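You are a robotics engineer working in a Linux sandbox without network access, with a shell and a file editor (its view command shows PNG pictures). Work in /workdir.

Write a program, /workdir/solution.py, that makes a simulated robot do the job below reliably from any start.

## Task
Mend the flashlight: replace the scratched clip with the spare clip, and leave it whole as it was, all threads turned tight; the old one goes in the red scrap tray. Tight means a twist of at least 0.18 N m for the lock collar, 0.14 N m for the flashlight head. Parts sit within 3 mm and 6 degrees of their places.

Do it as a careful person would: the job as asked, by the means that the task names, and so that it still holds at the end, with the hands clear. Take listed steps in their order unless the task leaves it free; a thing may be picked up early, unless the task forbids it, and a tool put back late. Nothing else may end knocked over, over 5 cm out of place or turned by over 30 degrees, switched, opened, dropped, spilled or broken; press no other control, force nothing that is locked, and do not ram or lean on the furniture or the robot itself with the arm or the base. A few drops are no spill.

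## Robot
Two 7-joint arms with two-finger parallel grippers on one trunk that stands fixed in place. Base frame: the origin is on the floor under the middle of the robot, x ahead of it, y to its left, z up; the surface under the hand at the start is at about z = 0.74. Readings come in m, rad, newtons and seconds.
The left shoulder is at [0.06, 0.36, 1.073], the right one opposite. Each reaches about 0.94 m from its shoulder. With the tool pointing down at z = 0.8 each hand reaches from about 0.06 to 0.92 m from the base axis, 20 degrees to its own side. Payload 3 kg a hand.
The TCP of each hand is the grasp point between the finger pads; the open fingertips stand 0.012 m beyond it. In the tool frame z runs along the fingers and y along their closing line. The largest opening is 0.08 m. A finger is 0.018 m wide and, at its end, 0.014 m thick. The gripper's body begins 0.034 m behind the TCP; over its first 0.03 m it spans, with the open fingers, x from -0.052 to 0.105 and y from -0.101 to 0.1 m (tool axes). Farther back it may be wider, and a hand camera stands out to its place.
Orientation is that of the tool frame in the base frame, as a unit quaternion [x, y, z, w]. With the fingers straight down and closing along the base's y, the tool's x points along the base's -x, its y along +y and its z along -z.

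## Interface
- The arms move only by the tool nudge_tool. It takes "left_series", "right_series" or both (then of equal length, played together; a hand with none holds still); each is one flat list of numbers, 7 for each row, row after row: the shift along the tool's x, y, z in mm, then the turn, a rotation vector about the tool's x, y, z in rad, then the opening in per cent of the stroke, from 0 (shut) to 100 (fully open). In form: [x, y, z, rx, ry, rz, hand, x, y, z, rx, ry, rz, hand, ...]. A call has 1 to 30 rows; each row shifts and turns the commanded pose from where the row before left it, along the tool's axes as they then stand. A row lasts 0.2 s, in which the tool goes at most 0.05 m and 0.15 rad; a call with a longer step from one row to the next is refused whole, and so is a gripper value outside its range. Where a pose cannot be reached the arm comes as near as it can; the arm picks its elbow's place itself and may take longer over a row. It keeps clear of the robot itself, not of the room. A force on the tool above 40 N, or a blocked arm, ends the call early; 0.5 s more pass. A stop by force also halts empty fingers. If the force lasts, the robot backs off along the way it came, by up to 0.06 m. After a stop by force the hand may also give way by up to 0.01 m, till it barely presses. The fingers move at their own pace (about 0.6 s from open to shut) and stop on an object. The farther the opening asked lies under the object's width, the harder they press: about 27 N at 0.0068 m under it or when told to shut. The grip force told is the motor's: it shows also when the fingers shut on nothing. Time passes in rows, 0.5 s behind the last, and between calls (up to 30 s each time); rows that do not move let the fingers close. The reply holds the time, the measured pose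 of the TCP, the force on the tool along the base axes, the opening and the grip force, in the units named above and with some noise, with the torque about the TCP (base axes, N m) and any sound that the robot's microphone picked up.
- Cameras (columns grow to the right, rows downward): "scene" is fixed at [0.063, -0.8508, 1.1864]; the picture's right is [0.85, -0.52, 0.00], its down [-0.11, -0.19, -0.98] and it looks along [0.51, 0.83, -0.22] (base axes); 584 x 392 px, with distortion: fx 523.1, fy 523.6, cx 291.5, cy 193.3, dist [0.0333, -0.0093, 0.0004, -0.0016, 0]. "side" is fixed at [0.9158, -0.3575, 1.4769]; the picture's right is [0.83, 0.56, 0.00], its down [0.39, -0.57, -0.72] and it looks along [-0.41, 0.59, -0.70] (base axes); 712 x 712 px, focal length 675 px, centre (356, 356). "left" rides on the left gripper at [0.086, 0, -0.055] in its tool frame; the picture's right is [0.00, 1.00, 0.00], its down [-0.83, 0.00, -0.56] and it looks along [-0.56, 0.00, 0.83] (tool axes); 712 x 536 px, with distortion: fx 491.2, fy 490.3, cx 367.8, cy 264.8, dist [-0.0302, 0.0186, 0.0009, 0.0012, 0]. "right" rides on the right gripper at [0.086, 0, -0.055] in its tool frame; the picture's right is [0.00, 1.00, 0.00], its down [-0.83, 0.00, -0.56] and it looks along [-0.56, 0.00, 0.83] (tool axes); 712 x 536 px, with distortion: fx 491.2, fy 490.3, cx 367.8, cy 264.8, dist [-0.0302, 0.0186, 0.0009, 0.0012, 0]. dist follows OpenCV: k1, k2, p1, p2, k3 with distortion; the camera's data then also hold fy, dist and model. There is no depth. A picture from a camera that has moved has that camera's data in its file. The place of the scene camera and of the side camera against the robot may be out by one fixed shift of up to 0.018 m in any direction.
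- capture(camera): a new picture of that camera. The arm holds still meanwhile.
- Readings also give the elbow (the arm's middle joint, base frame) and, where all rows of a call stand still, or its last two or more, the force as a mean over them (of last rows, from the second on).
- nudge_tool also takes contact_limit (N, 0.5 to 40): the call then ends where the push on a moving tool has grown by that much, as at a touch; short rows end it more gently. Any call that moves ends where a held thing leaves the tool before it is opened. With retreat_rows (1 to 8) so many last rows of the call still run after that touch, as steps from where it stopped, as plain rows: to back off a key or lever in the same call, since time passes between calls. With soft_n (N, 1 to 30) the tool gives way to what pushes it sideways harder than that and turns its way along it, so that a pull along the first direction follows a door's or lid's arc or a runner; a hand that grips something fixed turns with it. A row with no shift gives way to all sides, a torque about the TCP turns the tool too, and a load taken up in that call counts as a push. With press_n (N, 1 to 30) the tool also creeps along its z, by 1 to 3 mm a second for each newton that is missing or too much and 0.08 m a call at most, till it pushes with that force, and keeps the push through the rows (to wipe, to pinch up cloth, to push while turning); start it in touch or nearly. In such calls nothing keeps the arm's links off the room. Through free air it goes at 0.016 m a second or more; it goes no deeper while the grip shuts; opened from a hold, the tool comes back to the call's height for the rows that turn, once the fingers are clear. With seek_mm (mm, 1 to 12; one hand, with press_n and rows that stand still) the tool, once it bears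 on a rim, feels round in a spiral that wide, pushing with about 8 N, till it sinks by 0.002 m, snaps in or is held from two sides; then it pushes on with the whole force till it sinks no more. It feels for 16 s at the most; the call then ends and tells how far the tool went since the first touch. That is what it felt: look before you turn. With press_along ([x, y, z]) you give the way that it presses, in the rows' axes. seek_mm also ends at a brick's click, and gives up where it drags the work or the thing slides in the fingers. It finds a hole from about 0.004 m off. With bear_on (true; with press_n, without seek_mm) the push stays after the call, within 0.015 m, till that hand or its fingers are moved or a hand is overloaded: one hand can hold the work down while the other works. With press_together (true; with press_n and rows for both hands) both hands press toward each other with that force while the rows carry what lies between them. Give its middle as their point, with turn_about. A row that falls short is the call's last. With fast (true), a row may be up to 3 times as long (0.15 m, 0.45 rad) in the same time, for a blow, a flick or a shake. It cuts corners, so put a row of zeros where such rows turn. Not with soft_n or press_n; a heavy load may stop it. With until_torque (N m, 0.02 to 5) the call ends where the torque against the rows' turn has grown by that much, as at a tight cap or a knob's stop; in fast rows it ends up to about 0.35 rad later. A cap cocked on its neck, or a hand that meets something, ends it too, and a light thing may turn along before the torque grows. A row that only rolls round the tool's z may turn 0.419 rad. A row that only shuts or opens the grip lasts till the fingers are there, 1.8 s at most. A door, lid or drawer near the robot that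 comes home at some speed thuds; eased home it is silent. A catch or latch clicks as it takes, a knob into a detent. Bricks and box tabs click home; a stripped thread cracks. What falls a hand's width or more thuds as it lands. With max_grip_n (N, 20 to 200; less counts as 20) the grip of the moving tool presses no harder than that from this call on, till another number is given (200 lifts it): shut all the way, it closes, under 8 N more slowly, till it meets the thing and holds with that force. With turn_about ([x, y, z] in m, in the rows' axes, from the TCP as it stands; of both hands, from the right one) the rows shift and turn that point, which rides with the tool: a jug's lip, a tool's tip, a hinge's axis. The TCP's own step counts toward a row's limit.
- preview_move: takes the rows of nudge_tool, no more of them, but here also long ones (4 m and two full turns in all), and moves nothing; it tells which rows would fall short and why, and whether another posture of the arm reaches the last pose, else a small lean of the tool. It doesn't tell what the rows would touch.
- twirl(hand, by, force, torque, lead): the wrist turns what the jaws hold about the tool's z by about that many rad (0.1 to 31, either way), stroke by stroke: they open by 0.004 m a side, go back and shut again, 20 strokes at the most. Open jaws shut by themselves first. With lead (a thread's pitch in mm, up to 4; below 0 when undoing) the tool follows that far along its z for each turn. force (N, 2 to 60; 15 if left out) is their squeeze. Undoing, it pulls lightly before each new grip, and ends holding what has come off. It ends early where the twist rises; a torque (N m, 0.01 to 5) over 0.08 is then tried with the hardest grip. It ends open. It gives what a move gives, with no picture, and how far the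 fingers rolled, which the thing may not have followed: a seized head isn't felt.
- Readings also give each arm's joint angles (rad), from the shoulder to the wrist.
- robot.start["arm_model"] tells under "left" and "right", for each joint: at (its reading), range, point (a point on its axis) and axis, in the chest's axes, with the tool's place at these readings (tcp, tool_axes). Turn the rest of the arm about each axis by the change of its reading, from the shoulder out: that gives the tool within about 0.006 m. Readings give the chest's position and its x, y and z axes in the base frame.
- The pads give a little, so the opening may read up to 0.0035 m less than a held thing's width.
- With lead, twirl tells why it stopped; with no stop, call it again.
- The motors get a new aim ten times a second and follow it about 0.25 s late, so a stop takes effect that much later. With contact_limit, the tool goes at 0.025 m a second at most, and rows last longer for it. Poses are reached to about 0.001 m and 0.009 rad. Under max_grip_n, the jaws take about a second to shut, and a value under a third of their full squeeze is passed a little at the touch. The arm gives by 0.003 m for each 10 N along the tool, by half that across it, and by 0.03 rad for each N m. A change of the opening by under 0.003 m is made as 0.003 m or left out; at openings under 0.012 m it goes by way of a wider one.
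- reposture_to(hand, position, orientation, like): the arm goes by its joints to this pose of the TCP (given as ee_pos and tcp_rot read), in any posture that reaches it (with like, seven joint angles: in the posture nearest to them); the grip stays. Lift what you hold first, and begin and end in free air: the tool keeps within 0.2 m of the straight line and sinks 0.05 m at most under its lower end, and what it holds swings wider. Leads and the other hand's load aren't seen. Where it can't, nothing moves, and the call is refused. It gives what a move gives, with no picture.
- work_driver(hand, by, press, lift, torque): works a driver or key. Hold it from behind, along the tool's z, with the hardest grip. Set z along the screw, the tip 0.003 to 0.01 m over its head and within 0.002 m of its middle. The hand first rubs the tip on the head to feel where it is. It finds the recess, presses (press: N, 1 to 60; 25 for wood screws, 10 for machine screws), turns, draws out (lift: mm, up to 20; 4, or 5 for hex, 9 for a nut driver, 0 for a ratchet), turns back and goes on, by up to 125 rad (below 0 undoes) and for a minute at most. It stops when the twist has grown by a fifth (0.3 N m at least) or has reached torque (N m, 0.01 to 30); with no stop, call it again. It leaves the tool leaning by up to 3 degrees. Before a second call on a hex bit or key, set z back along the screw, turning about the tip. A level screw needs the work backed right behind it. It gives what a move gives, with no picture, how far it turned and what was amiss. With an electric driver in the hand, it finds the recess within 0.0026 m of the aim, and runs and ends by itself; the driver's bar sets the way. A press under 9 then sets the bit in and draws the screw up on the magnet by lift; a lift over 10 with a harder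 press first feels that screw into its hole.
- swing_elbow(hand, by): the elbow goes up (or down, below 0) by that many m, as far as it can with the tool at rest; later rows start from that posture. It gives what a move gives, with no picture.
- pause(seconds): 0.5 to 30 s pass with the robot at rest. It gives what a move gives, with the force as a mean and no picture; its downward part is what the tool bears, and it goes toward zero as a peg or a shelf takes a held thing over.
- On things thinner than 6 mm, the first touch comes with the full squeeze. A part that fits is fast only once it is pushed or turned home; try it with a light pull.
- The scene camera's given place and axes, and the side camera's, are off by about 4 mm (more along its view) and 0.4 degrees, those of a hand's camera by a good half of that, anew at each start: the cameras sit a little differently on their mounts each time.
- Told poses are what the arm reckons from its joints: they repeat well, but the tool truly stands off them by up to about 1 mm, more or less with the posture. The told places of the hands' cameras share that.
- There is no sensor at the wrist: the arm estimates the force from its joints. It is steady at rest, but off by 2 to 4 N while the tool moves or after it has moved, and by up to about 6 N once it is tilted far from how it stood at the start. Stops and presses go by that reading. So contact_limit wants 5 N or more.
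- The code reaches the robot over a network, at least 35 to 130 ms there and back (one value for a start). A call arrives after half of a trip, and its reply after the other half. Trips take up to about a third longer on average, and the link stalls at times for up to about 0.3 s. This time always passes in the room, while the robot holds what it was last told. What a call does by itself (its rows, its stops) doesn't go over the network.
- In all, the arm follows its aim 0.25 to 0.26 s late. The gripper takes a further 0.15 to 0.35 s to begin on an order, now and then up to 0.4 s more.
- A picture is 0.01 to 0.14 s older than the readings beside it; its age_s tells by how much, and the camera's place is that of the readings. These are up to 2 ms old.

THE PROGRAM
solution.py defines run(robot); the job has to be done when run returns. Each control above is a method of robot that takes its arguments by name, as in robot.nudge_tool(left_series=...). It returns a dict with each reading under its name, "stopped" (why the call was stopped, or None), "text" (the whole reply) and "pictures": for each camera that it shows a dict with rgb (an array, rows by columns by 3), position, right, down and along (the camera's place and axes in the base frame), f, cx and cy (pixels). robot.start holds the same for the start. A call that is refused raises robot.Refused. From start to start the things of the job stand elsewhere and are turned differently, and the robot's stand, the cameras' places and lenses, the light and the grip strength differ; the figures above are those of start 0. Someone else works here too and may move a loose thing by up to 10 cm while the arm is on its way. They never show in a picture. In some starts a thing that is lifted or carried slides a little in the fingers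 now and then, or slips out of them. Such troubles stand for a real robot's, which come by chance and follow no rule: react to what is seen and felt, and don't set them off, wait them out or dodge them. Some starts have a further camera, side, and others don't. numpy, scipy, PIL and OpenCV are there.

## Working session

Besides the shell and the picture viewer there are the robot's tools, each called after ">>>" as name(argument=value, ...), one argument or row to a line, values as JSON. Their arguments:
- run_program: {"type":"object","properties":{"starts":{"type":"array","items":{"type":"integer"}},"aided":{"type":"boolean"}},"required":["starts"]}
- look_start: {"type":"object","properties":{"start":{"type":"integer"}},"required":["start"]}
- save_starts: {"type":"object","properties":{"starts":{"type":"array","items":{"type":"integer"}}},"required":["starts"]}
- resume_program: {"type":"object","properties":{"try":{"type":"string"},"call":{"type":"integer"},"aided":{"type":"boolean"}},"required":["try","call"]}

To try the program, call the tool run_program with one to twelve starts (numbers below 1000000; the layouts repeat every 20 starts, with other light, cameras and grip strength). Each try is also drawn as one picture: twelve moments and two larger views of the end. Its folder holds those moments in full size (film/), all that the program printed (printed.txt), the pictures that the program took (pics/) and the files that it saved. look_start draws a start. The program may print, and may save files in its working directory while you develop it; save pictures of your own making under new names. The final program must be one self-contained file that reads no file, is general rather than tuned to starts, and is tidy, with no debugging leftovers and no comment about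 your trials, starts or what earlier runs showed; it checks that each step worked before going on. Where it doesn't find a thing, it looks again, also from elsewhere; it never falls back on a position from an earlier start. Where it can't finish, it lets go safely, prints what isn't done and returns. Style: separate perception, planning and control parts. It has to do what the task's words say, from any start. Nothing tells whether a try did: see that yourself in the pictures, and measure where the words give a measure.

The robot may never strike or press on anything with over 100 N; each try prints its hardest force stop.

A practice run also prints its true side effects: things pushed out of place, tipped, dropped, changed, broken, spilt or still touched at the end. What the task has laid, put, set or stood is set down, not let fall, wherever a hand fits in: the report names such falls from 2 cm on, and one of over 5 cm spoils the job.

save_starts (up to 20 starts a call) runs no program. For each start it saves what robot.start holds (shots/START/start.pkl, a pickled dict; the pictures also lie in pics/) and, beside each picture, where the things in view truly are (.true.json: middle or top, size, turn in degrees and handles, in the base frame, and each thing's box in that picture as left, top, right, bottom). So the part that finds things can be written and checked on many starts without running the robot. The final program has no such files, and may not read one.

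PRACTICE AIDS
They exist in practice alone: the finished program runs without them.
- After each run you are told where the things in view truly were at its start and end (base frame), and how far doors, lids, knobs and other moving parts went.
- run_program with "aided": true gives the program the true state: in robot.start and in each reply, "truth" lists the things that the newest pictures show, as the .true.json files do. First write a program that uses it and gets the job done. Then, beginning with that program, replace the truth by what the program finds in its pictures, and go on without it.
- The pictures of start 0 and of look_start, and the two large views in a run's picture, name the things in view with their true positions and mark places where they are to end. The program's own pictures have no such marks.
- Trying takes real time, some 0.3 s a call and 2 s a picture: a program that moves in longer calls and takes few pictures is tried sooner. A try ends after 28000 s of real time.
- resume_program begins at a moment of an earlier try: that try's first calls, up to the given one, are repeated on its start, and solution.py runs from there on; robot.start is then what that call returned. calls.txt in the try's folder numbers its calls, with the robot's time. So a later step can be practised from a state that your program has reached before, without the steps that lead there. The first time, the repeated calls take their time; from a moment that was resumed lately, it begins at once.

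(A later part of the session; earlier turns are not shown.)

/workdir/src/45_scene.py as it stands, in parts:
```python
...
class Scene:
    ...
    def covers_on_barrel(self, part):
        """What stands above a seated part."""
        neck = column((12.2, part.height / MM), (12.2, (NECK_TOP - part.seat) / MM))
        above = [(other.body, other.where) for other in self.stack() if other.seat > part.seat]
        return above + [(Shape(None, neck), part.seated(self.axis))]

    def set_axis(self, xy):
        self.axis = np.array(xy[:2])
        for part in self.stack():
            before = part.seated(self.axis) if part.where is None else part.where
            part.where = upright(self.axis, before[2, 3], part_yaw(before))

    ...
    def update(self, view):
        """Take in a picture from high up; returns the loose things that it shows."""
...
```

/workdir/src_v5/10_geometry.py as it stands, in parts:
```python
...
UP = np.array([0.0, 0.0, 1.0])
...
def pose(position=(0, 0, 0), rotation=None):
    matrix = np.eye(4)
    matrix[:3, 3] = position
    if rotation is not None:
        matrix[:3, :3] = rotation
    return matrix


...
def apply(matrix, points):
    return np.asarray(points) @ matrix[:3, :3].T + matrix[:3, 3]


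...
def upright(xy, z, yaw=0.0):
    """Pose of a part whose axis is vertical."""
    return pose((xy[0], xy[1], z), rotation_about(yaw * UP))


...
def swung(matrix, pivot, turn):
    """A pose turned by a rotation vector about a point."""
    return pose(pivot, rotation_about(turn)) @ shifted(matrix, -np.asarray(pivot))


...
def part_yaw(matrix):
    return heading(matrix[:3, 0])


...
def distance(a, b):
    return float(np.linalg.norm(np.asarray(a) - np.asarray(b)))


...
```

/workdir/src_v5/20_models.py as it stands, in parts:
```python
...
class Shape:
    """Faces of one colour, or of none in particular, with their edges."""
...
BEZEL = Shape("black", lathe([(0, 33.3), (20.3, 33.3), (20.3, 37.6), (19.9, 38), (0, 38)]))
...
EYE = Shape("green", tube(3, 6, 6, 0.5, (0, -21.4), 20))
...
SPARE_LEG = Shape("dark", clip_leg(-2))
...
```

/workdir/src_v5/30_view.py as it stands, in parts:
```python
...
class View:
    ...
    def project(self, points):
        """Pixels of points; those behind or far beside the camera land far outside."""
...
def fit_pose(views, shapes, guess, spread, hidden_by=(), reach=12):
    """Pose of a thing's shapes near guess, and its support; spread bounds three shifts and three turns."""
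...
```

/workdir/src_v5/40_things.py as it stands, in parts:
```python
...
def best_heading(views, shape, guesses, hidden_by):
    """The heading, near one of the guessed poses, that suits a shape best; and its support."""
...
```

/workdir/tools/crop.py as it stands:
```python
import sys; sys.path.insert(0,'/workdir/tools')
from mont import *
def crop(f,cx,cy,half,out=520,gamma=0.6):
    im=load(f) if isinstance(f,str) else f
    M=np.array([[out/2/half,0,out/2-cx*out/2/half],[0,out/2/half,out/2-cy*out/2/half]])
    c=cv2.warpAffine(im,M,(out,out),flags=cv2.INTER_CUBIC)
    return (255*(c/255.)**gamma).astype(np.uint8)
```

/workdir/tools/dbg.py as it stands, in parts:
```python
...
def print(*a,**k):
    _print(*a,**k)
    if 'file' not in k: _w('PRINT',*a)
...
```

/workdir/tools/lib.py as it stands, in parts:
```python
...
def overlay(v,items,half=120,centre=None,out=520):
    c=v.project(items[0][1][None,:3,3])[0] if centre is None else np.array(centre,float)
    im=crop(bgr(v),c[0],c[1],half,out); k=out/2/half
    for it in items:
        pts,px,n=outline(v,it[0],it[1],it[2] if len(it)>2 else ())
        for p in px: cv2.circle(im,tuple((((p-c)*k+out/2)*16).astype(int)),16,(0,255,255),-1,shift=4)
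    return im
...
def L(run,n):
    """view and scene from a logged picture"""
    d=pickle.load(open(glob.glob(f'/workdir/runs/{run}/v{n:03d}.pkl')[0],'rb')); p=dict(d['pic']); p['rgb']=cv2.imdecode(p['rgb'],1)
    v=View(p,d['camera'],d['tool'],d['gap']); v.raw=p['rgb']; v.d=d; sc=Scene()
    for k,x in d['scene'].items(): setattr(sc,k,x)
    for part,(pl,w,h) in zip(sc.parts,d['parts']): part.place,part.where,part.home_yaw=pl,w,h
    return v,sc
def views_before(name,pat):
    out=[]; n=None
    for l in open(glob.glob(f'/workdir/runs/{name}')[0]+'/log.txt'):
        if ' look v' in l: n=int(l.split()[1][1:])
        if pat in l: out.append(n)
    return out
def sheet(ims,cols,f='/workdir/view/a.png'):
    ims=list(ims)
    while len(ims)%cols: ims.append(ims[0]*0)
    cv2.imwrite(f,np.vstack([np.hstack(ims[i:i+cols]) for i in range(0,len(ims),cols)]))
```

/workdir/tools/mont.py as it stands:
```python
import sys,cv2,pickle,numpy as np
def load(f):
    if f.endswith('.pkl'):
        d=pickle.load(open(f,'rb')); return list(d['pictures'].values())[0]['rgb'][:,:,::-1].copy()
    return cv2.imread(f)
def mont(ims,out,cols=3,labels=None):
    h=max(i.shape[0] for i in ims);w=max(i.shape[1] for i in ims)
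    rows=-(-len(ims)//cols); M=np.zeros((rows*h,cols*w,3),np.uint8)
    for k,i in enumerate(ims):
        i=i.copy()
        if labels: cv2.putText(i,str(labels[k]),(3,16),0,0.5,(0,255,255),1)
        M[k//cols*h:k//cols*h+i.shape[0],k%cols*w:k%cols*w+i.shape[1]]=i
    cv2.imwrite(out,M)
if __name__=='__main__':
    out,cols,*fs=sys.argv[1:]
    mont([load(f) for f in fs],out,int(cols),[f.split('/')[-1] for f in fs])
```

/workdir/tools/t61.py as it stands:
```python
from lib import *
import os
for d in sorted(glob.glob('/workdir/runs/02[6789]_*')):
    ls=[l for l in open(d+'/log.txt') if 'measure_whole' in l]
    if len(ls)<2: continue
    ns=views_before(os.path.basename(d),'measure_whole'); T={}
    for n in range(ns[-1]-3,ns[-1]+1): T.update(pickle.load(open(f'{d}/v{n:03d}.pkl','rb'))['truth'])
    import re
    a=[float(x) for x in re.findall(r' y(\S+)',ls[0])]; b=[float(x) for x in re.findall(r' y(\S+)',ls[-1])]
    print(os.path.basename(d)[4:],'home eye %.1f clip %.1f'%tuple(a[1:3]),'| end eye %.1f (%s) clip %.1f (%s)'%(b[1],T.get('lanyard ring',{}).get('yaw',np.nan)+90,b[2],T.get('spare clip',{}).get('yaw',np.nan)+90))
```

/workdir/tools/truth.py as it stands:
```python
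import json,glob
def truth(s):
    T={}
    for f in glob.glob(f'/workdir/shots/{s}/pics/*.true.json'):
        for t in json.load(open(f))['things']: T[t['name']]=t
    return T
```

```bash
cd /workdir && cat src/50_plan.py src/60_arm.py src/10_geometry.py
```

```text
# ======================================================================================
# Planning
# ======================================================================================

WRIST_RANGE = (-3.55, 1.95)
FINGERTIP = 0.0123
FINGER_ROOM = 0.007
HOVER = 0.045
CARD_LEAN = np.radians(28)
MOST_LEAN = np.radians(60)
MOST_LEAN_AT_NECK = np.radians(31)
SHOVE = 0.06
FLATS = range(15, 360, 30)  # the grip ring has twelve; taken by its corners, it turns in the fingers


class Block:
    """A box with round upright corners, standing on its origin, that the hand keeps clear of."""

    def __init__(self, where, half_x, half_y, height, corner=0.0):
        self.into = inverse(where @ pose(height / 2 * UP))
        self.half = np.array([half_x - corner, half_y - corner, height / 2])
        self.corner = corner

    def distance(self, points):
        beyond = np.abs(apply(self.into, points)) - self.half
        x, y, z = np.maximum(beyond, 0).T
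        across = np.hypot(x, y) + np.minimum(beyond[:, :2].max(1), 0) - self.corner
        return np.min(np.hypot(np.maximum(across, 0), z) + np.minimum(np.maximum(across, beyond[:, 2]), 0))


def post(xy, radius, top):
    return Block(upright(xy, BENCH), radius, radius, top - BENCH, radius)


def post_round(points):
    middle = (points.min(0) + points.max(0)) / 2
    return post(middle, np.linalg.norm((points - middle)[:, :2], axis=1).max(), points[:, 2].max())


def obstacles(scene, without=()):
    """Blocks round all known things; without names parts, or places whose post is left out."""
    blocks = [Block(scene.fixture, 0.032, 0.032, 0.026), Block(scene.fixture, 0.012, 0.054, 0.008)]
    if "flashlight" not in without:
        blocks += [post(scene.axis, 0.02, BENCH + 0.105), post(scene.axis, 0.013, NECK_TOP)]
        blocks += [post(scene.axis, 0.022, part.seat + part.height) for part in scene.stack()]
    if scene.peg is not None:
        blocks.append(Block(scene.peg, 0.03, 0.03, 0.01))
        if "peg" not in without:
            blocks.append(post(scene.peg[:, 3], 0.02, PEG_SEAT + 0.007))
    if scene.tray is not None:
        for side in (-1, 1):
            blocks += [Block(scene.tray @ pose((0.059 * side, 0, 0)), 0.008, 0.045, 0.025),
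                       Block(scene.tray @ pose((0, 0.049 * side, 0)), 0.055, 0.008, 0.025)]
        if scene.old.place == "flashlight" and "tray" not in without:  # room for the clip that is to come
            blocks.append(Block(scene.tray, 0.055, 0.045, 0.06))
    if scene.card is not None:
        leaning = scene.card @ pose(rotation=rotation_about((0, CARD_LEAN, 0))) @ pose((0.05, 0, 0))
        blocks.append(Block(leaning, 0.05, 0.45, 0.31))
    return blocks + [post_round(apply(part.where, part.body.points)) for part in scene.parts
                     if part.place in ("bench", "tray", "astray") and part not in without]


def surroundings(scene):
    """All that a travelling hand keeps clear of, the bench included."""
    return obstacles(scene) + [Block(upright(scene.axis, BENCH - 0.1), 1.0, 1.0, 0.1)]


HAND_BODY = np.vstack([
    box(np.linspace(-31, 31, 5), np.linspace(-101, 101, 15), [-34, -56, -78, -100]),
    box([-42], np.linspace(-60, 60, 9), [-34, -56, -78, -100]),
    box(np.linspace(-52, 105, 12), np.linspace(-30, 30, 5), [-34, -56, -78]),
    box([-60, 50], np.linspace(-45, 45, 7), np.linspace(-95, -260, 10)),
])


def hand_points(gap, load=None, grasp=None):
    """Points on the outside of the hand, and of what it holds, in the tool frame."""
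    half = gap / 2 / MM
    points = [HAND_BODY]
    for z, outside in ((FINGERTIP / MM, 14), (5, 16), (-2, 17), (-9, 18), (-17, 21), (-25, 25)):
        points.append(box([-9, -3, 3, 9], np.outer((-1, 1), (half, half + 7, half + outside)).ravel(), [z]))
    if load is not None:
        points.append(apply(inverse(grasp), load.body.points[::7]))
    return np.vstack(points)


def clearance(tool, points, blocks):
    placed = apply(tool, points)
    return min(block.distance(placed) for block in blocks)


def wrist_roll(arm, tool):
    """About what the arm's last joint reads at this pose of the tool."""
    middle = np.mean(WRIST_RANGE)
    return middle + wrap(arm.handedness * (tool_yaw(tool) - heading(tool[:3, 3] - arm.shoulder)) - middle)


def yaw_for_roll(arm, xy, roll):
    return heading(np.subtract(xy[:2], arm.shoulder[:2])) + arm.handedness * roll


def stretch(arm, tool):
    """Distance from the shoulder to the middle of the wrist."""
    flange = tool[:3, 3] - 0.207 * tool[:3, 2] - arm.shoulder
    axial = flange @ tool[:3, 2]
    return np.hypot(axial, np.linalg.norm(flange - axial * tool[:3, 2]) - 0.088)


def viewpoint(arm, tool, point, blocks):
    """A pose to look at a point from, swung toward the shoulder and raised as far as is needed."""
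    axis = np.r_[direction(heading(point - arm.shoulder) - np.pi / 2), 0]
    for _ in range(60):
        if stretch(arm, tool) > 0.69:
            tool = swung(tool, point, 0.02 * axis)
        elif clearance(tool, hand_points(arm.gap), blocks) < 0.016:
            tool = raised(tool, 0.005)
        else:
            return tool
    raise Trouble("the hand finds no place to look from")


def clears_bench(tool, points):
    """Whether the hand keeps off the bench; its fingertips may just touch."""
    return (lean_of(tool) < MOST_LEAN and apply(tool, HAND_BODY)[:, 2].min() > BENCH + 0.004
            and apply(tool, points)[:, 2].min() > BENCH - 0.002)


def effort(arm, tool, points, blocks, in_hand=False):
    """0 for a pose that is easy and roomy, more near any limit, infinite beyond one.

    Plans keep a reserve, which may be used up once the part is in the hand.
    """
    if not clears_bench(tool, points):
        return np.inf
    if any(distance(tool[:2, 3], missed[:2, 3]) < 0.03 and turn_between(tool, missed) < 0.15
           for missed in arm.missed):
        return np.inf
    reach = max(stretch(arm, tool), stretch(arm, raised(tool, 0.08)))
    slant = ramp(lean_of(tool), 0.45, MOST_LEAN)
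    roll = wrist_roll(arm, tool)
    spare_roll = min(roll - WRIST_RANGE[0], WRIST_RANGE[1] - roll) - 0.25 * slant
    if reach > 0.711 + 0.004 * in_hand or spare_roll < 0.12 - 0.03 * in_hand:
        return np.inf
    room = clearance(tool, points, blocks)
    if room < 0.001:
        return np.inf
    return (4 * ramp(reach, 0.685, 0.711) ** 2 + 2 * ramp(spare_roll, 0.5, 0.1)
            + 5 * ramp(room, 0.02, 0) ** 2 + 2 * slant)


def path_between(arm, start, end, step, turn):
    """Poses along a straight line; the tool rolls the way round that the wrist allows."""
    normal = np.cross(start[:3, 2], end[:3, 2])
    lean = normal / np.sinc(np.arctan2(np.linalg.norm(normal), start[:3, 2] @ end[:3, 2]) / np.pi)
    roll = arm.handedness * (wrist_roll(arm, start) - wrist_roll(arm, end))
    roll += wrap(heading(end[:3, 0] @ rotation_about(lean) @ start[:3, :3]) - roll)
    shift = end[:3, 3] - start[:3, 3]
    rows = max(np.linalg.norm(shift) / step, np.hypot(roll, np.linalg.norm(lean)) / turn)
    return [moved(start, share * np.r_[shift, lean]) @ upright((0, 0), 0, share * roll)
            for share in spaced(0, rows + 1e-9, 1) / (rows + 1e-9)]


def route(arm, end, points, blocks):
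    """Waypoints that take the hand to a pose over whatever stands in the way."""
    start = arm.tool
    for height in np.arange(min(start[2, 3], end[2, 3]), 1.15, 0.01):
        first, last = (raised(tool, max(height - tool[2, 3], 0)) for tool in (start, end))
        path = [first] + path_between(arm, first, last, 0.015, 0.15)
        if all(clearance(tool, points, blocks) > 0.014 for tool in path):
            return [first, last, end]
    raise Trouble("there is no free way for the hand")


def holding_angles(part):
    """Headings and leans of the hand, in a part's frame, that can hold it; each with how little it is liked."""
    yaws = np.radians(FLATS if part.is_round else part.yaws)
    if tilt(part.where) > 0.2:
        if tilt(part.where) < np.pi - 0.2:
            yaws = heading(part.where[2, :3]) + np.array([0, np.pi])
        return [(yaw, lean, 0.0) for yaw in yaws for lean in np.radians(range(-180, 180, 5))]
    leans = [(lean, 0.05 * abs(lean - part.leans[0])) for lean in part.leans]
    if part.place in ("bench", "astray"):
        leans += [(lean, 4.0) for lean in (20, -20, -35)]
    return [(yaw, np.radians(lean), dislike + (0 if part.is_round else 0.15 * rank))
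            for rank, yaw in enumerate(yaws) for lean, dislike in leans]


def tips_at(point, yaw, lean):
    """Pose of the tool whose fingertips reach down to a point."""
    height = FINGERTIP * np.cos(lean) + 0.009 * abs(np.sin(lean))
    return tool_pose(point + np.r_[-0.004 * np.sin(lean) * direction(yaw), height], yaw, lean)


def grasps(part):
    """Poses of the tool in a part's frame that can hold it, with dislikes."""
    for yaw, lean, dislike in holding_angles(part):
        grasp = tips_at(part.tips * UP, yaw, lean)
        if apply(inverse(grasp), part.body.points)[:, 2].min() > -0.03:
            yield grasp, dislike


def set_downs(part, grasp, level):
    """Poses over the origin in which a held part can be let go on a level surface, with dislikes.

    The hand leans to bring the part as near as it can to the way it should lie.
    """
    wanted = part.rests[0][0][2]
    up = wanted @ grasp[:3, :3]
    points = hand_points(part.width + 2 * FINGER_ROOM)
    options = []
    for lean in spaced(0, np.arctan2(-up[0], -up[2]), 0.09):
        where = resting(part.body, (tool_pose((0, 0, 0), 0, lean) @ inverse(grasp))[:3, :3], level)
        if clears_bench(where @ grasp, points):
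            options.append((where, 16 * np.arccos(min(where[2, :3] @ wanted, 1)) ** 2))
    return sorted(options, key=lambda option: option[1])[:6]


def best_place(arm, scene, part, grasp, goal, options, least=np.inf):
    """Of (pose, dislike) options for a held part, the pose that suits the arm best, and its cost."""
    points = hand_points(part.width + 2 * FINGER_ROOM, part, grasp)
    blocks = obstacles(scene, (part, goal))
    best = None
    for where, dislike in sorted(options, key=lambda option: option[1]):
        if dislike < least:
            cost = dislike + effort(arm, where @ grasp, points, blocks, part.place == "hand")
            if cost < least:
                best, least = where, cost
    return best, np.inf if best is None else least


def tray_places(scene, part, grasp):
    spots = [(0, 0, 0), (0.012, 0, 0), (-0.012, 0, 0), (0, 0.008, 0), (0, -0.008, 0), (0, 0, 0.015)]
    return [(shifted(rest, (scene.tray @ pose(spot))[:3, 3] - BENCH * UP),
             dislike + 20 * np.hypot(*spot[:2]) + 500 * spot[2])
            for lying, dislike in set_downs(part, grasp, TRAY_FLOOR) for rest in turned(lying, 24) for spot in spots]


def flashlight_places(scene, part, grasp):
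    seat = part.seated(scene.axis)
    if lean_of(grasp) > MOST_LEAN_AT_NECK:
        return []
    if part is scene.top:
        return [(seat @ spin, 0.0) for spin in turned(np.eye(4), 24)]
    return [(moved(seat, (0, 0, 0, 0, 0, THREAD_DRAG)), 0.0)]


def bench_places(scene, part, grasp, taken=()):
    """Free places on the bench, away from everything that the hand still has to get at."""
    others = [other.where[:2, 3] for other in scene.parts if other.place == "bench" and other is not part]
    stations = [thing[:2, 3] for thing in (scene.tray, scene.peg) if thing is not None]
    rests = [(rest, dislike + 0.3 * abs(wrap(part_yaw(rest) - part.home_yaw)))
             for lying, dislike in set_downs(part, grasp, BENCH) for rest in turned(lying, 18)]
    options = []
    for radius in (0.11, 0.135, 0.16, 0.19, 0.22):
        for angle in np.radians(range(0, 360, 15)):
            xy = scene.axis + radius * direction(angle)
            nearest = min((distance(xy, other) for other in [*others, *taken]), default=1.0)
            if nearest > 0.065 and is_bare(scene.overview, xy, 0.035):
                crowding = 6 * radius + 1.5 * ramp(radius, 0.16, 0.22) + ramp(nearest, 0.1, 0.065)
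                crowding += sum(2 * ramp(distance(xy, station), 0.2, 0.1) for station in stations)
                options += [(shifted(rest, (*xy, 0)), dislike + crowding) for rest, dislike in rests]
    return options


PLACES = {"tray": tray_places, "flashlight": flashlight_places, "bench": bench_places}


def plan_pick(arms, scene, part, goal):
    """The arm and the grasp that suit both where a part lies and where it is to go, or None.

    If no grasp takes it straight to its goal, it goes by way of the bench.
    """
    points = hand_points(part.width + 2 * FINGER_ROOM)
    blocks = obstacles(scene, (part, part.place))
    options = []
    for grasp, dislike in grasps(part):
        tool = part.where @ grasp
        for rank, arm in enumerate(arms):
            swing = abs(wrist_roll(arm, tool) - wrist_roll(arm, arm.tool))
            options.append((1.5 * rank + dislike + 0.1 * swing + effort(arm, tool, points, blocks), arm, grasp))
    options.sort(key=lambda option: option[0])
    best, least = None, np.inf
    for stop in (goal, "bench"):
        for cost, arm, grasp in options:
            if cost >= least:
                break
            if stop == "bench":
                cost += min((dislike for _, dislike in set_downs(part, grasp, BENCH)), default=np.inf)
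            else:
                cost += best_place(arm, scene, part, grasp, stop, PLACES[stop](scene, part, grasp), least - cost)[1]
            if cost < least:
                best, least = (arm, grasp), cost
        if best is not None:
            break
    return best


def awkwardness(arms, point, blocks):
    """How hard it is to get at a point on the bench: few headings suit the hand, or it is far."""
    tools = [tips_at(point, yaw, lean) for yaw in np.arange(12) * np.pi / 6 for lean in (0, -0.5)]
    barred = [all(effort(arm, tool, hand_points(0.05), blocks) == np.inf for arm in arms) for tool in tools]
    return 30 * np.mean(barred) + 50 * min(distance(arm.shoulder, point) for arm in arms)


def plan_shove(arms, scene, part):
    """The arm, and the poses between which its shut fingers push a part toward more room."""
    body = apply(part.where, part.body.points[::7])
    level = max(body[:, 2].min(), body[:, 2].max() - 0.03, BENCH) + 0.001
    upper = body[body[:, 2] > level]
    middle = np.r_[upper[:, :2].mean(0), level]
    points, blocks, itself = hand_points(0), obstacles(scene, (part,)), [post_round(upper)]
    ways = []
    for angle in np.radians(range(0, 360, 20)):
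        way = np.r_[direction(angle), 0]
        rooms = [clearance(pose(step * way), body, blocks) for step in np.linspace(0, SHOVE, 5)]
        spot = middle + SHOVE * way
        if min(rooms) >= min(rooms[0], 0.003) and is_bare(scene.overview, spot[:2] + 0.01 * way[:2], 0.025, (), 0.5):
            ways.append((awkwardness(arms, spot, blocks) + 8 * ramp(min(rooms[1:]), 0.015, 0), angle, way))
    best, least = None, np.inf
    for dislike, angle, way in sorted(ways):
        for turn, lean in product(np.arange(12) * np.pi / 6, (0, 0.35, -0.35, -0.6)):
            if dislike >= least:
                break
            start = tips_at(middle, angle + turn, lean)
            while clearance(start, points[len(HAND_BODY):], itself) < 0.003:
                start = shifted(start, -0.003 * way)
            if clearance(start, HAND_BODY, itself) < 0.003:
                continue
            path = [shifted(start, step * way) for step in (0, SHOVE / 2, SHOVE)]
            for rank, arm in enumerate(arms):
                cost = dislike + 1.5 * rank + 2 * abs(np.sin(2 * turn)) + 100 * distance(start[:2, 3], middle[:2])
                cost += max(effort(arm, tool, points, blocks) for tool in path)
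                if cost < least:
                    best, least = (arm, start, path[-1]), cost
    if best is None:
        raise Trouble(f"no hand can get at the {part.name}")
    return best
# ======================================================================================
# Control: one arm
# ======================================================================================

CAMERA_MOUNT = pose((0.086, 0, -0.055), rotation_about((0, -0.5971, 0)) @ rotation_about(np.pi / 2 * UP))
FULL_OPENING = 0.08
ROW_TIME = 0.2
TOUCH = 6.0
SINKING_SPEED = 0.09
STILL = np.zeros(6)


class Arm:
    """Moves one hand and keeps its readings."""

    def __init__(self, robot, side):
        self.robot, self.side = robot, side
        self.reading = robot.start
        chest = pose(robot.start["chest position"], np.transpose(robot.start["chest axes"]))
        self.shoulder = apply(chest, robot.start["arm_model"][side]["point"][0])
        self.handedness = 1 if side == "left" else -1
        self.mount, self.calibrated = CAMERA_MOUNT, False
        self.opening = self.gap
        self.missed = []  # poses that turned out to be beyond the arm

    @property
    def tool(self):
        rotation = Rotation.from_quat(self.reading[f"{self.side}_tcp_rot"]).as_matrix()
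        return pose(self.reading[f"{self.side}_ee_pos"], rotation)

    @property
    def gap(self):
        return self.reading[f"{self.side}_finger_gap"]

    @property
    def twist(self):
        """The torque on the tool about the vertical; positive against tightening."""
        return self.reading[f"{self.side}_ft_torque"][2]

    def play(self, steps, **options):
        """Play rows of shift and turn along the tool's axes; tells why they were stopped, if so."""
        hand = np.clip(100 * self.opening / FULL_OPENING, 0, 100)
        for first in range(0, len(steps), 30):
            series = [float(value) for step in steps[first:first + 30]
                      for value in (*np.divide(step[:3], MM), *step[3:], hand)]
            self.reading = self.robot.nudge_tool(**{f"{self.side}_series": series}, **options)
            if self.reading["stopped"]:
                break
        return self.reading["stopped"]

    def follow(self, path, rests=0, **options):
        """Go from where the tool stands through a list of closely spaced poses."""
        reached, steps = self.tool, []
        for target in path:
            change = inverse(reached) @ target
            steps.append(np.r_[change[:3, 3].round(4), rotation_vector(change).round(3)])
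            reached = reached @ moved(np.eye(4), steps[-1])
        return self.play(steps + [STILL] * rests, **options)

    def go(self, *waypoints, speed=0.15):
        """Move through waypoints in free air and come to rest."""
        path = []
        for start, end in zip([self.tool, *waypoints], waypoints):
            pace = min(speed, SINKING_SPEED) if end[2, 3] < min(start[2, 3] - 0.005, 1.0) else speed
            path += path_between(self, start, end, pace * ROW_TIME, 0.13)
        stopped = self.follow(path, rests=2)
        if stopped:
            raise Trouble(f"the {self.side} arm was stopped: {stopped}")
        if distance(self.tool[:3, 3], waypoints[-1][:3, 3]) > 0.015 or turn_between(self.tool, waypoints[-1]) > 0.15:
            self.missed.append(waypoints[-1])
            raise Trouble(f"the {self.side} arm fell short of its aim")

    def line_up(self, aim):
        """Come to rest just above a pose.

        The arm stops up to a millimetre off, and corrects that only in the course of a longer move.
        """
        for height in (0.003, 0.006) * 4:
            self.go(raised(aim, height))
            if distance(self.tool[:2, 3], aim[:2, 3]) < 0.0005:
                return

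    def lift(self, height, speed=0.05):
        self.go(raised(self.tool, height), speed=speed)

    def retreat(self):
        """Rise a little, as far as the arm gets."""
        self.follow([raised(self.tool, height) for height in spaced(0, 0.06, 0.01)], rests=2)

    def lower(self, depth, creep=0.0):
        """Go straight down, the last stretch at a creep, until something is felt; tells whether it was."""
        depths = [*spaced(0, depth - creep, 0.005), *(spaced(depth - creep, depth, 0.002) if creep else ())]
        return bool(self.follow([raised(self.tool, -step) for step in depths], contact_limit=TOUCH))

    def roll(self, angle, advance=0.0, **options):
        """Turn about the tool's axis, clockwise from above, and advance along it."""
        path = [self.tool @ upright((0, 0), advance * turn / angle, turn) for turn in spaced(0, angle, 0.4)]
        return self.follow(path, **options)

    def set_fingers(self, opening, **options):
        self.opening = opening
        self.play([STILL], **options)

    def look(self):
        picture = self.robot.capture(camera=self.side)["pictures"][self.side]
        tool = pose(self.tool[:3, 3], told_camera(picture)[:3, :3] @ CAMERA_MOUNT[:3, :3].T)
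        return View(picture, tool @ self.mount, tool, self.gap)
"""Mend the flashlight: swap its scratched pocket clip for the spare one.

The barrel stands in a bolted fixture. On its neck sit, from below: the clip, the orange grip
ring, the green lanyard ring and the lock collar, which carries the lamp module and the head.
Turning the head unscrews head, lamp and collar as one piece, called the top here. The robot
parks the top and both rings on the bench, lays the old clip in the tray, fits the spare clip,
and builds the flashlight up again.

Lengths are in metres, angles in radians, poses are 4 x 4 matrices in the base frame.
"""

from dataclasses import dataclass
from functools import cached_property
from itertools import islice, product

import cv2
import numpy as np
from scipy import ndimage
from scipy.spatial.transform import Rotation


class Trouble(Exception):
    """A step did not work."""


# ======================================================================================
# Geometry
# ======================================================================================

MM = 0.001
UP = np.array([0.0, 0.0, 1.0])
TOOL_DOWN = np.diag([-1.0, 1.0, -1.0])


def pose(position=(0, 0, 0), rotation=None):
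    matrix = np.eye(4)
    matrix[:3, 3] = position
    if rotation is not None:
        matrix[:3, :3] = rotation
    return matrix


def rotation_about(vector):
    return Rotation.from_rotvec(vector).as_matrix()


def rotation_vector(matrix):
    return Rotation.from_matrix(matrix[:3, :3]).as_rotvec()


def inverse(matrix):
    return pose(-matrix[:3, :3].T @ matrix[:3, 3], matrix[:3, :3].T)


def apply(matrix, points):
    return np.asarray(points) @ matrix[:3, :3].T + matrix[:3, 3]


def shifted(matrix, shift):
    return pose(matrix[:3, 3] + shift, matrix[:3, :3])


def raised(matrix, height):
    return shifted(matrix, height * UP)


def moved(matrix, change):
    """A pose shifted by three numbers and turned about its own origin by three more."""
    return pose(matrix[:3, 3] + change[:3], rotation_about(change[3:]) @ matrix[:3, :3])


def upright(xy, z, yaw=0.0):
    """Pose of a part whose axis is vertical."""
    return pose((xy[0], xy[1], z), rotation_about(yaw * UP))


def tool_pose(position, yaw=0.0, lean=0.0):
    """Tool pointing down; a positive lean points the fingers away from the hand's camera."""
    return pose(position, rotation_about(yaw * UP) @ rotation_about((0, -lean, 0)) @ TOOL_DOWN)


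def swung(matrix, pivot, turn):
    """A pose turned by a rotation vector about a point."""
    return pose(pivot, rotation_about(turn)) @ shifted(matrix, -np.asarray(pivot))


def spaced(start, end, step):
    """Values after start up to end, at most step apart."""
    return np.linspace(start, end, int(abs(end - start) / step) + 2)[1:]


def wrap(angle, period=2 * np.pi):
    return (angle + period / 2) % period - period / 2


def heading(vector):
    return float(np.arctan2(vector[1], vector[0]))


def direction(angle):
    return np.array([np.cos(angle), np.sin(angle)])


def part_yaw(matrix):
    return heading(matrix[:3, 0])


def tool_yaw(matrix):
    return heading(matrix[:3, 1]) - np.pi / 2


def tilt(matrix):
    """Angle between a part's axis and the vertical."""
    return float(np.arccos(np.clip(matrix[2, 2], -1, 1)))


def lean_of(tool):
    """Angle between the fingers and straight down."""
    return np.pi - tilt(tool)


def distance(a, b):
    return float(np.linalg.norm(np.asarray(a) - np.asarray(b)))


def turn_between(a, b):
    return float(np.linalg.norm(rotation_vector(a[:3, :3].T @ b[:3, :3])))
```

```bash
cd /workdir/tools && python t61.py; ls ../runs/030_start106; cat ../runs/030_start106/printed.txt
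```

```text
start33 home eye 0.3 clip 0.4 | end eye -0.5 (-1.0) clip 2.0 (-1.0)
start34 home eye 0.4 clip 0.8 | end eye -0.2 (-1.0) clip 2.4 (0.0)
start35 home eye 0.7 clip 0.2 | end eye 3.2 (0.0) clip -3.3 (-1.0)
start37 home eye 0.3 clip -0.6 | end eye 0.1 (-1.0) clip 3.3 (-1.0)
start41 home eye 0.4 clip 0.2 | end eye -0.5 (-1.0) clip -1.3 (0.0)
start42 home eye 0.4 clip -0.1 | end eye -5.5 (-4.0) clip 1.6 (0.0)
start43 home eye -0.2 clip 0.8 | end eye 1.0 (3.0) clip 0.1 (1.0)
start44 home eye -0.4 clip -0.4 | end eye -0.7 (-2.0) clip -3.4 (-2.0)
start45 home eye 0.5 clip 0.1 | end eye 0.7 (0.0) clip 1.0 (1.0)
start46 home eye -0.0 clip 0.3 | end eye -1.1 (0.0) clip 2.8 (0.0)
start47 home eye 0.5 clip 0.4 | end eye -2.7 (-5.0) clip -0.2 (-2.0)
start48 home eye -0.1 clip 1.0 | end eye -2.5 (-2.0) clip -2.1 (-3.0)
start49 home eye 0.3 clip 0.3 | end eye -2.2 (0.0) clip 2.7 (0.0)
start54 home eye 0.2 clip 0.2 | end eye -5.7 (-6.0) clip 1.3 (-4.0)
start55 home eye 0.4 clip 0.3 | end eye 1.3 (-1.0) clip -0.0 (-1.0)
start56 home eye 0.8 clip 0.6 | end eye 3.3 (1.0) clip -0.7 (-1.0)
start58 home eye 0.4 clip 1.1 | end eye 0.4 (0.0) clip 2.0 (1.0)
start60 home eye 0.6 clip 0.3 | end eye 1.5 (-1.0) clip 1.1 (0.0)
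start61 home eye 0.7 clip 0.6 | end eye 2.8 (2.0) clip 2.4 (3.0)
start62 home eye 0.6 clip -0.0 | end eye 0.7 (0.0) clip -3.5 (-1.0)
start63 home eye 0.3 clip 0.4 | end eye 0.0 (-1.0) clip 0.8 (-1.0)
start64 home eye 0.0 clip 0.0 | end eye -2.3 (-1.0) clip 0.1 (0.0)
start65 home eye 0.5 clip 0.4 | end eye 0.5 (0.0) clip 1.3 (-2.0)
start66 home eye 1.2 clip -0.2 | end eye 0.7 (0.0) clip -3.9 (-1.0)
start67 home eye 0.4 clip 0.6 | end eye -0.8 (-1.0) clip -1.0 (0.0)
start68 home eye 0.6 clip 0.7 | end eye 1.8 (0.0) clip -0.2 (1.0)
start69 home eye 0.5 clip 0.1 | end eye 1.2 (-1.0) clip 1.5 (1.0)
start59 home eye 0.2 clip 0.7 | end eye 1.7 (0.0) clip 3.9 (2.0)
start70 home eye 0.0 clip 1.0 | end eye -0.6 (0.0) clip -2.1 (-1.0)
start71 home eye 0.7 clip 0.5 | end eye 2.3 (-1.0) clip -0.8 (-1.0)
start72 home eye 0.2 clip 0.8 | end eye 1.9 (0.0) clip 2.8 (1.0)
start73 home eye 0.4 clip 0.3 | end eye -1.0 (-1.0) clip -0.9 (0.0)
start74 home eye 0.5 clip 0.4 | end eye 0.9 (0.0) clip -2.0 (-1.0)
start75 home eye 0.0 clip 0.7 | end eye 0.7 (-1.0) clip -0.2 (0.0)
start76 home eye 0.6 clip -0.4 | end eye 1.1 (0.0) clip -2.1 (0.0)
start77 home eye 0.0 clip -0.9 | end eye 0.1 (1.0) clip 1.9 (0.0)
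start78 home eye 1.0 clip 1.0 | end eye 2.8 (0.0) clip -0.1 (2.0)
start79 home eye 0.0 clip -0.5 | end eye -3.4 (-1.0) clip 1.7 (0.0)
start84 home eye 0.3 clip 0.3 | end eye 1.9 (1.0) clip -0.3 (-1.0)
calls.txt
film
film.png
pics
printed.txt
solution.py
Stopped: tightening has turned the spare clip by 9 degrees. Not done: see that clip and lanyard eye point as they did.
```

```bash
cd /workdir/tools && cat > t62.py <<'EOF'
from lib import *
import os,re
from multiprocessing import Pool
def one(d):
    name=os.path.basename(d)
    ns=views_before(name,'measure_whole')
    if len(ns)<2: return None
    vs0=[L(name,n) for n in range(ns[0]-3,ns[0]+1)]
    v,sc0=L(name,ns[0]+1)
    foot=sc0.axis.copy()
    vs=[L(name,n) for n in range(ns[-1]-3,ns[-1]+1)]; sc=vs[-1][1]; views=[v for v,_ in vs]; T={}
    for v in views: T.update(v.d['truth'])
    where,crowned=fit_pose(views,[BEZEL],sc.top.where,(0.002,0.002,0.003,0,0,0))
    off=where[:2,3]-foot
    res=[]
    for pivot in (None,0.745,0.76):
        if pivot is None: lean=pose((*off,0))
        else:
            turn=np.cross(UP,np.r_[off,0])/(where[2,3]+0.036-pivot)
            lean=swung(np.eye(4),np.r_[foot,pivot],turn)
        sc.set_axis(foot); sc.top.where=upright(foot,where[2,3])
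        cov=lambda p:[(s,lean@w) for s,w in sc.covers_on_barrel(p)]
        eye,s1=best_heading(views,EYE,[lean@sc.lanyard.where],cov(sc.lanyard))
        g=lean@sc.spare.where
        facing=max(views,key=lambda view:(foot-view.camera[:2,3])@g[:2,0])
        leg,s2=best_heading([facing],SPARE_LEG,[g],cov(sc.spare))
        res+=[np.degrees(eye)-(T['lanyard ring']['yaw']+90),np.degrees(leg)-(T['spare clip']['yaw']+90) if 'spare clip' in T else np.nan,s2]
    return name,off*1000,(foot-sc.fixture[:2,3])*1000,np.array(res)
R=[r for r in Pool(8).map(one,sorted(glob.glob('/workdir/runs/02[6789]_*'))) if r]
for n,o,f,r in R: print(n,o.round(1),f.round(1),r.round(1))
A=np.array([r[3] for r in R]); print(np.nanmean(A,0).round(2),np.nanstd(A,0).round(2),np.nanmax(abs(A),0).round(1))
EOF
time python t62.py; nproc
```

```text
026_start33 [ 0.1 -0.1] [-0.3  0.8] [0.5 3.  0.5 0.7 3.  0.5 0.7 3.  0.5]
026_start34 [-0.1  0.2] [-0.  0.] [0.7 3.6 0.4 0.6 3.4 0.4 0.6 3.4 0.4]
026_start35 [-0.1 -0. ] [-0.3 -0.5] [ 3.2 -2.3  0.7  3.1 -2.3  0.6  3.1 -2.3  0.6]
026_start37 [-0.  -0.1] [ 0.1 -0. ] [1.1 4.3 0.6 1.1 4.3 0.6 1.1 4.4 0.6]
026_start41 [0. 0.] [0.2 0.9] [ 0.3 -1.3  0.6  0.2 -1.4  0.6  0.2 -1.4  0.6]
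026_start42 [ 0.1 -0.2] [-0.2  0.3] [-1.4  1.6  0.8 -1.3  1.9  0.8 -1.3  2.   0.8]
026_start43 [-0.1 -0.2] [ 0.6 -1.7] [-1.9 -0.9  0.5 -1.9 -0.3  0.5 -1.9 -0.2  0.5]
026_start44 [0.  0.1] [ 0.4 -0.1] [ 1.4 -1.4  0.6  1.4 -1.6  0.6  1.4 -1.6  0.6]
026_start45 [-0.1  0.1] [ 0.7 -1. ] [ 0.7 -2.2  0.4  0.7 -2.3  0.5  0.7 -2.3  0.5]
027_start46 [-0.  0.] [-0.1 -0.2] [-1.1  2.8  0.6 -1.2  2.8  0.6 -1.2  2.8  0.6]
027_start47 [-0.   0.1] [0.  0.2] [2.3 1.8 0.8 2.3 1.7 0.8 2.2 1.7 0.8]
027_start48 [-0.  -0.1] [0.5 0.8] [-0.5  0.9  0.5 -0.5  1.2  0.5 -0.5  1.2  0.5]
027_start49 [0.1 0.1] [ 0.3 -0. ] [-2.2  2.7  0.7 -2.1  2.5  0.7 -2.1  2.4  0.7]
027_start54 [ 0.  -0.1] [0. 0.] [0.3 1.5 0.4 0.3 1.6 0.4 0.4 1.6 0.4]
027_start55 [ 0.1 -0.1] [0.6 0.1] [2.3 1.  0.6 2.4 1.1 0.6 2.4 1.1 0.6]
027_start56 [-0.3 -0.3] [-0.2 -1.3] [2.3 0.3 0.6 2.2 1.1 0.6 2.2 1.2 0.6]
028_start58 [ 0. -0.] [-0.7 -0.8] [0.5 2.9 0.4 0.4 2.9 0.4 0.4 2.9 0.4]
028_start60 [-0.1  0. ] [-0.   0.1] [2.4 1.1 0.8 2.5 1.2 0.8 2.5 1.2 0.8]
028_start61 [ 0.2 -0.1] [ 0.4 -0.6] [0.9 4.  0.3 0.9 4.  0.3 1.  4.  0.3]
028_start62 [ 0.1 -0. ] [-0.2 -0. ] [ 0.8 -2.5  0.9  0.8 -2.5  0.9  0.9 -2.4  0.9]
028_start63 [-0.  -0.1] [-0.7 -0.8] [1.1 3.1 0.4 1.1 3.4 0.4 1.1 3.4 0.4]
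028_start64 [-0.1  0.1] [ 0.2 -0.1] [-1.3  0.1  0.6 -1.3 -0.4  0.7 -1.3 -0.5  0.7]
028_start65 [0.1 0.1] [-0.3 -0.6] [0.5 3.3 0.5 0.6 3.  0.6 0.6 3.  0.6]
028_start66 [0.1 0.2] [-0.6 -0.3] [ 0.8 -2.9  0.5  0.8 -3.2  0.5  0.9 -3.3  0.5]
028_start67 [-0. -0.] [ 0.1 -0. ] [ 0.2 -1.   0.8  0.2 -0.9  0.8  0.2 -0.9  0.8]
028_start68 [-0. -0.] [ 1.1 -0.2] [ 1.7 -1.2  0.5  1.7 -1.1  0.5  1.7 -1.1  0.5]
028_start69 [0.1 0.1] [-0.2  0. ] [2.2 0.5 0.8 2.3 0.3 0.8 2.3 0.3 0.8]
029_start59 [ 0.  -0.1] [-0.2  0.4] [1.7 1.9 0.6 1.8 2.1 0.7 1.8 2.1 0.7]
029_start70 [0.2 0.2] [-0.4 -0.2] [-0.5 -1.1  0.6 -0.4 -1.6  0.6 -0.4 -1.6  0.6]
029_start71 [ 0.2 -0.1] [0.1 0. ] [3.3 0.2 0.7 3.3 0.2 0.7 3.3 0.2 0.7]
029_start72 [ 0.1 -0. ] [-0.3  0.1] [ 1.8 -2.4  0.4  1.9 -2.5  0.4  1.9 -2.5  0.4]
029_start73 [-0.2 -0. ] [ 0.1 -0.2] [-0.  -0.9  0.5 -0.1 -0.5  0.5 -0.2 -0.5  0.5]
029_start74 [-0. -0.] [-0.1  0.1] [ 0.9 -1.   0.6  0.9 -1.   0.6  0.9 -1.   0.6]
029_start75 [-0.2  0.1] [ 0.3 -0.4] [ 1.7 -0.2  0.7  1.6 -0.3  0.6  1.6 -0.2  0.6]
029_start76 [-0.  -0.1] [-0.7  0.1] [ 1.1 -2.1  0.6  1.1 -1.9  0.6  1.1 -1.9  0.6]
029_start77 [0.2 0.2] [-0.1  0. ] [-0.9  1.9  0.5 -0.8  1.5  0.4 -0.7  1.6  0.4]
029_start78 [0.1 0. ] [-0.2 -0.3] [ 2.8 -2.1  0.5  2.8 -2.5  0.4  2.9 -2.6  0.4]
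029_start79 [-0. -0.] [-0.1 -0.3] [-2.4  1.7  0.7 -2.4  1.8  0.7 -2.4  1.8  0.7]
029_start84 [-0.1  0.1] [-0.1  0.2] [1.1 0.7 0.7 0.9 0.4 0.6 1.  0.4 0.6]
[0.73 0.5  0.59 0.74 0.49 0.59 0.74 0.49 0.59] [1.41 2.04 0.14 1.41 2.07 0.14 1.41 2.08 0.14] [3.3 4.3 0.9 3.3 4.3 0.9 3.3 4.4 0.9]
2
real	0m9.416s
user	0m15.699s
sys	0m2.338s
```

```bash
cd /workdir/tools && cat > t63.py <<'EOF'
from lib import *
import os
ims=[]
for name in ['026_start37','028_start61','028_start66']:
    ns=views_before(name,'measure_whole')
    vs=[L(name,n) for n in range(ns[-1]-3,ns[-1]+1)]; sc=vs[-1][1]; views=[v for v,_ in vs]; T={}
    for v in views: T.update(v.d['truth'])
    g=upright(sc.axis,sc.spare.seat,np.radians(T['spare clip']['yaw']+90))
    for v in views:
        ims.append(overlay(v,[(SPARE_LEG,g,sc.covers_on_barrel(sc.spare))],half=110,centre=v.project(apply(g,[(-0.01,0,0.0)]))[0],out=400))
sheet(ims,4)
EOF
python t63.py
```

```text
(no output)
```

View /workdir/view/a.png

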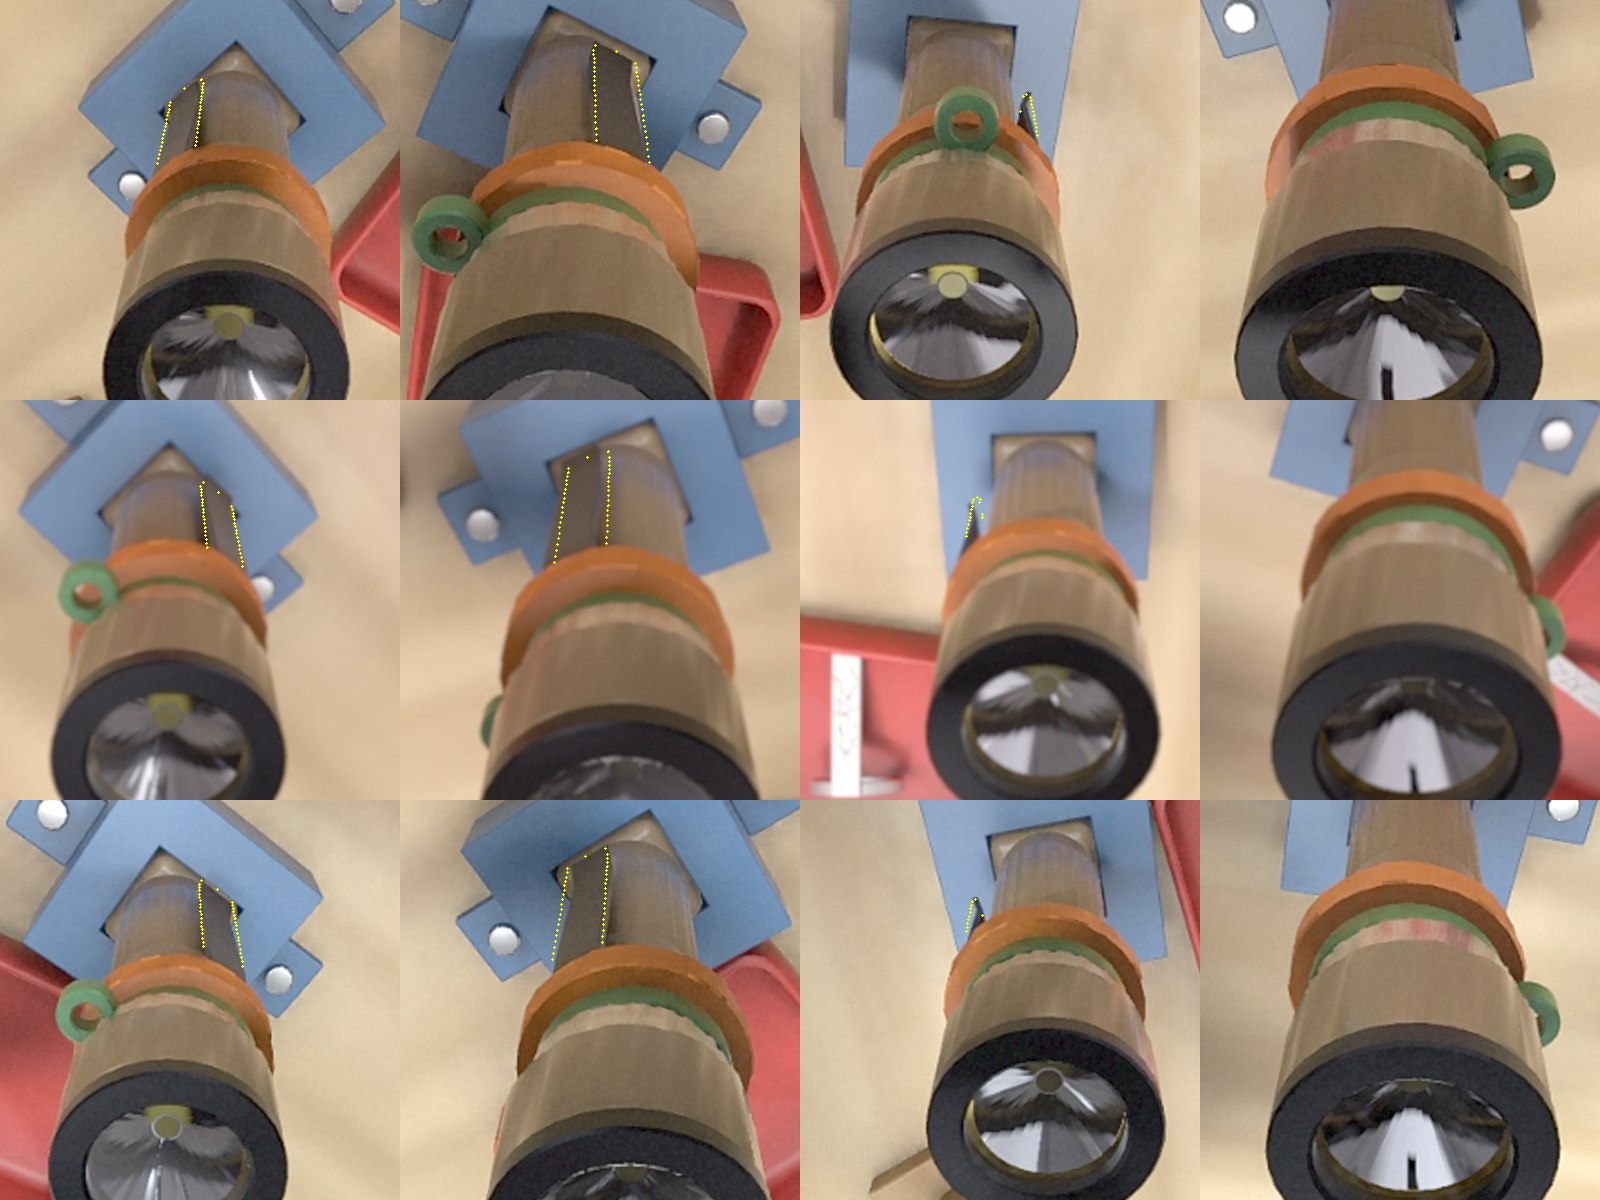

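```bash
cd /workdir/tools && cat > t64.py <<'EOF'
from lib import *
import os,re
from multiprocessing import Pool
PLAIN=Shape(None,SPARE_LEG.faces); BLACK=Shape("black",SPARE_LEG.faces)
def one(d):
    name=os.path.basename(d)
    ns=views_before(name,'measure_whole')
    if len(ns)<2: return None
    vs=[L(name,n) for n in range(ns[-1]-3,ns[-1]+1)]; sc=vs[-1][1]; views=[v for v,_ in vs]; T={}
    for v in views: T.update(v.d['truth'])
    where,crowned=fit_pose(views,[BEZEL],sc.top.where,(0.002,0.002,0.003,0,0,0))
    sc.set_axis(where[:,3]); g=sc.spare.where; tr=T['spare clip']['yaw']+90
    order=sorted(views,key=lambda view:-(sc.axis-view.camera[:2,3])@g[:2,0]/distance(sc.axis,view.camera[:2,3]))
    res=[np.degrees(part_yaw(g))-tr]; sup=[]
    for shape in (SPARE_LEG,PLAIN,BLACK):
        for k in (1,2,3):
            leg,s=best_heading(order[:k],shape,[g],sc.covers_on_barrel(sc.spare))
            res.append(np.degrees(leg)-tr); sup.append(s)
    return name,np.array(res),np.array(sup)
R=[r for r in Pool(2).map(one,sorted(glob.glob('/workdir/runs/02[6789]_*'))) if r]
np.set_printoptions(linewidth=200,suppress=True)
A=np.array([r[1] for r in R]); print(np.nanmean(A,0).round(2),np.nanstd(A,0).round(2),np.nanmax(abs(A),0).round(1),sep='\n')
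S=np.array([r[2] for r in R]); print(S.mean(0).round(2),S.min(0).round(2))
EOF
time python t64.py
```

```text
[ 1.77  0.5   0.53  0.54  0.51  0.44  0.44 -0.51  0.5   0.5 ]
[1.1  2.04 1.94 1.93 1.97 1.87 1.87 3.35 1.97 1.93]
[5.3 4.3 4.1 4.2 4.3 4.2 4.3 8.5 4.3 4.3]
[0.59 0.49 0.48 0.8  0.68 0.68 0.6  0.5  0.49] [0.32 0.28 0.32 0.62 0.5  0.49 0.24 0.34 0.33]
real	0m10.377s
user	0m18.376s
sys	0m1.047s
```

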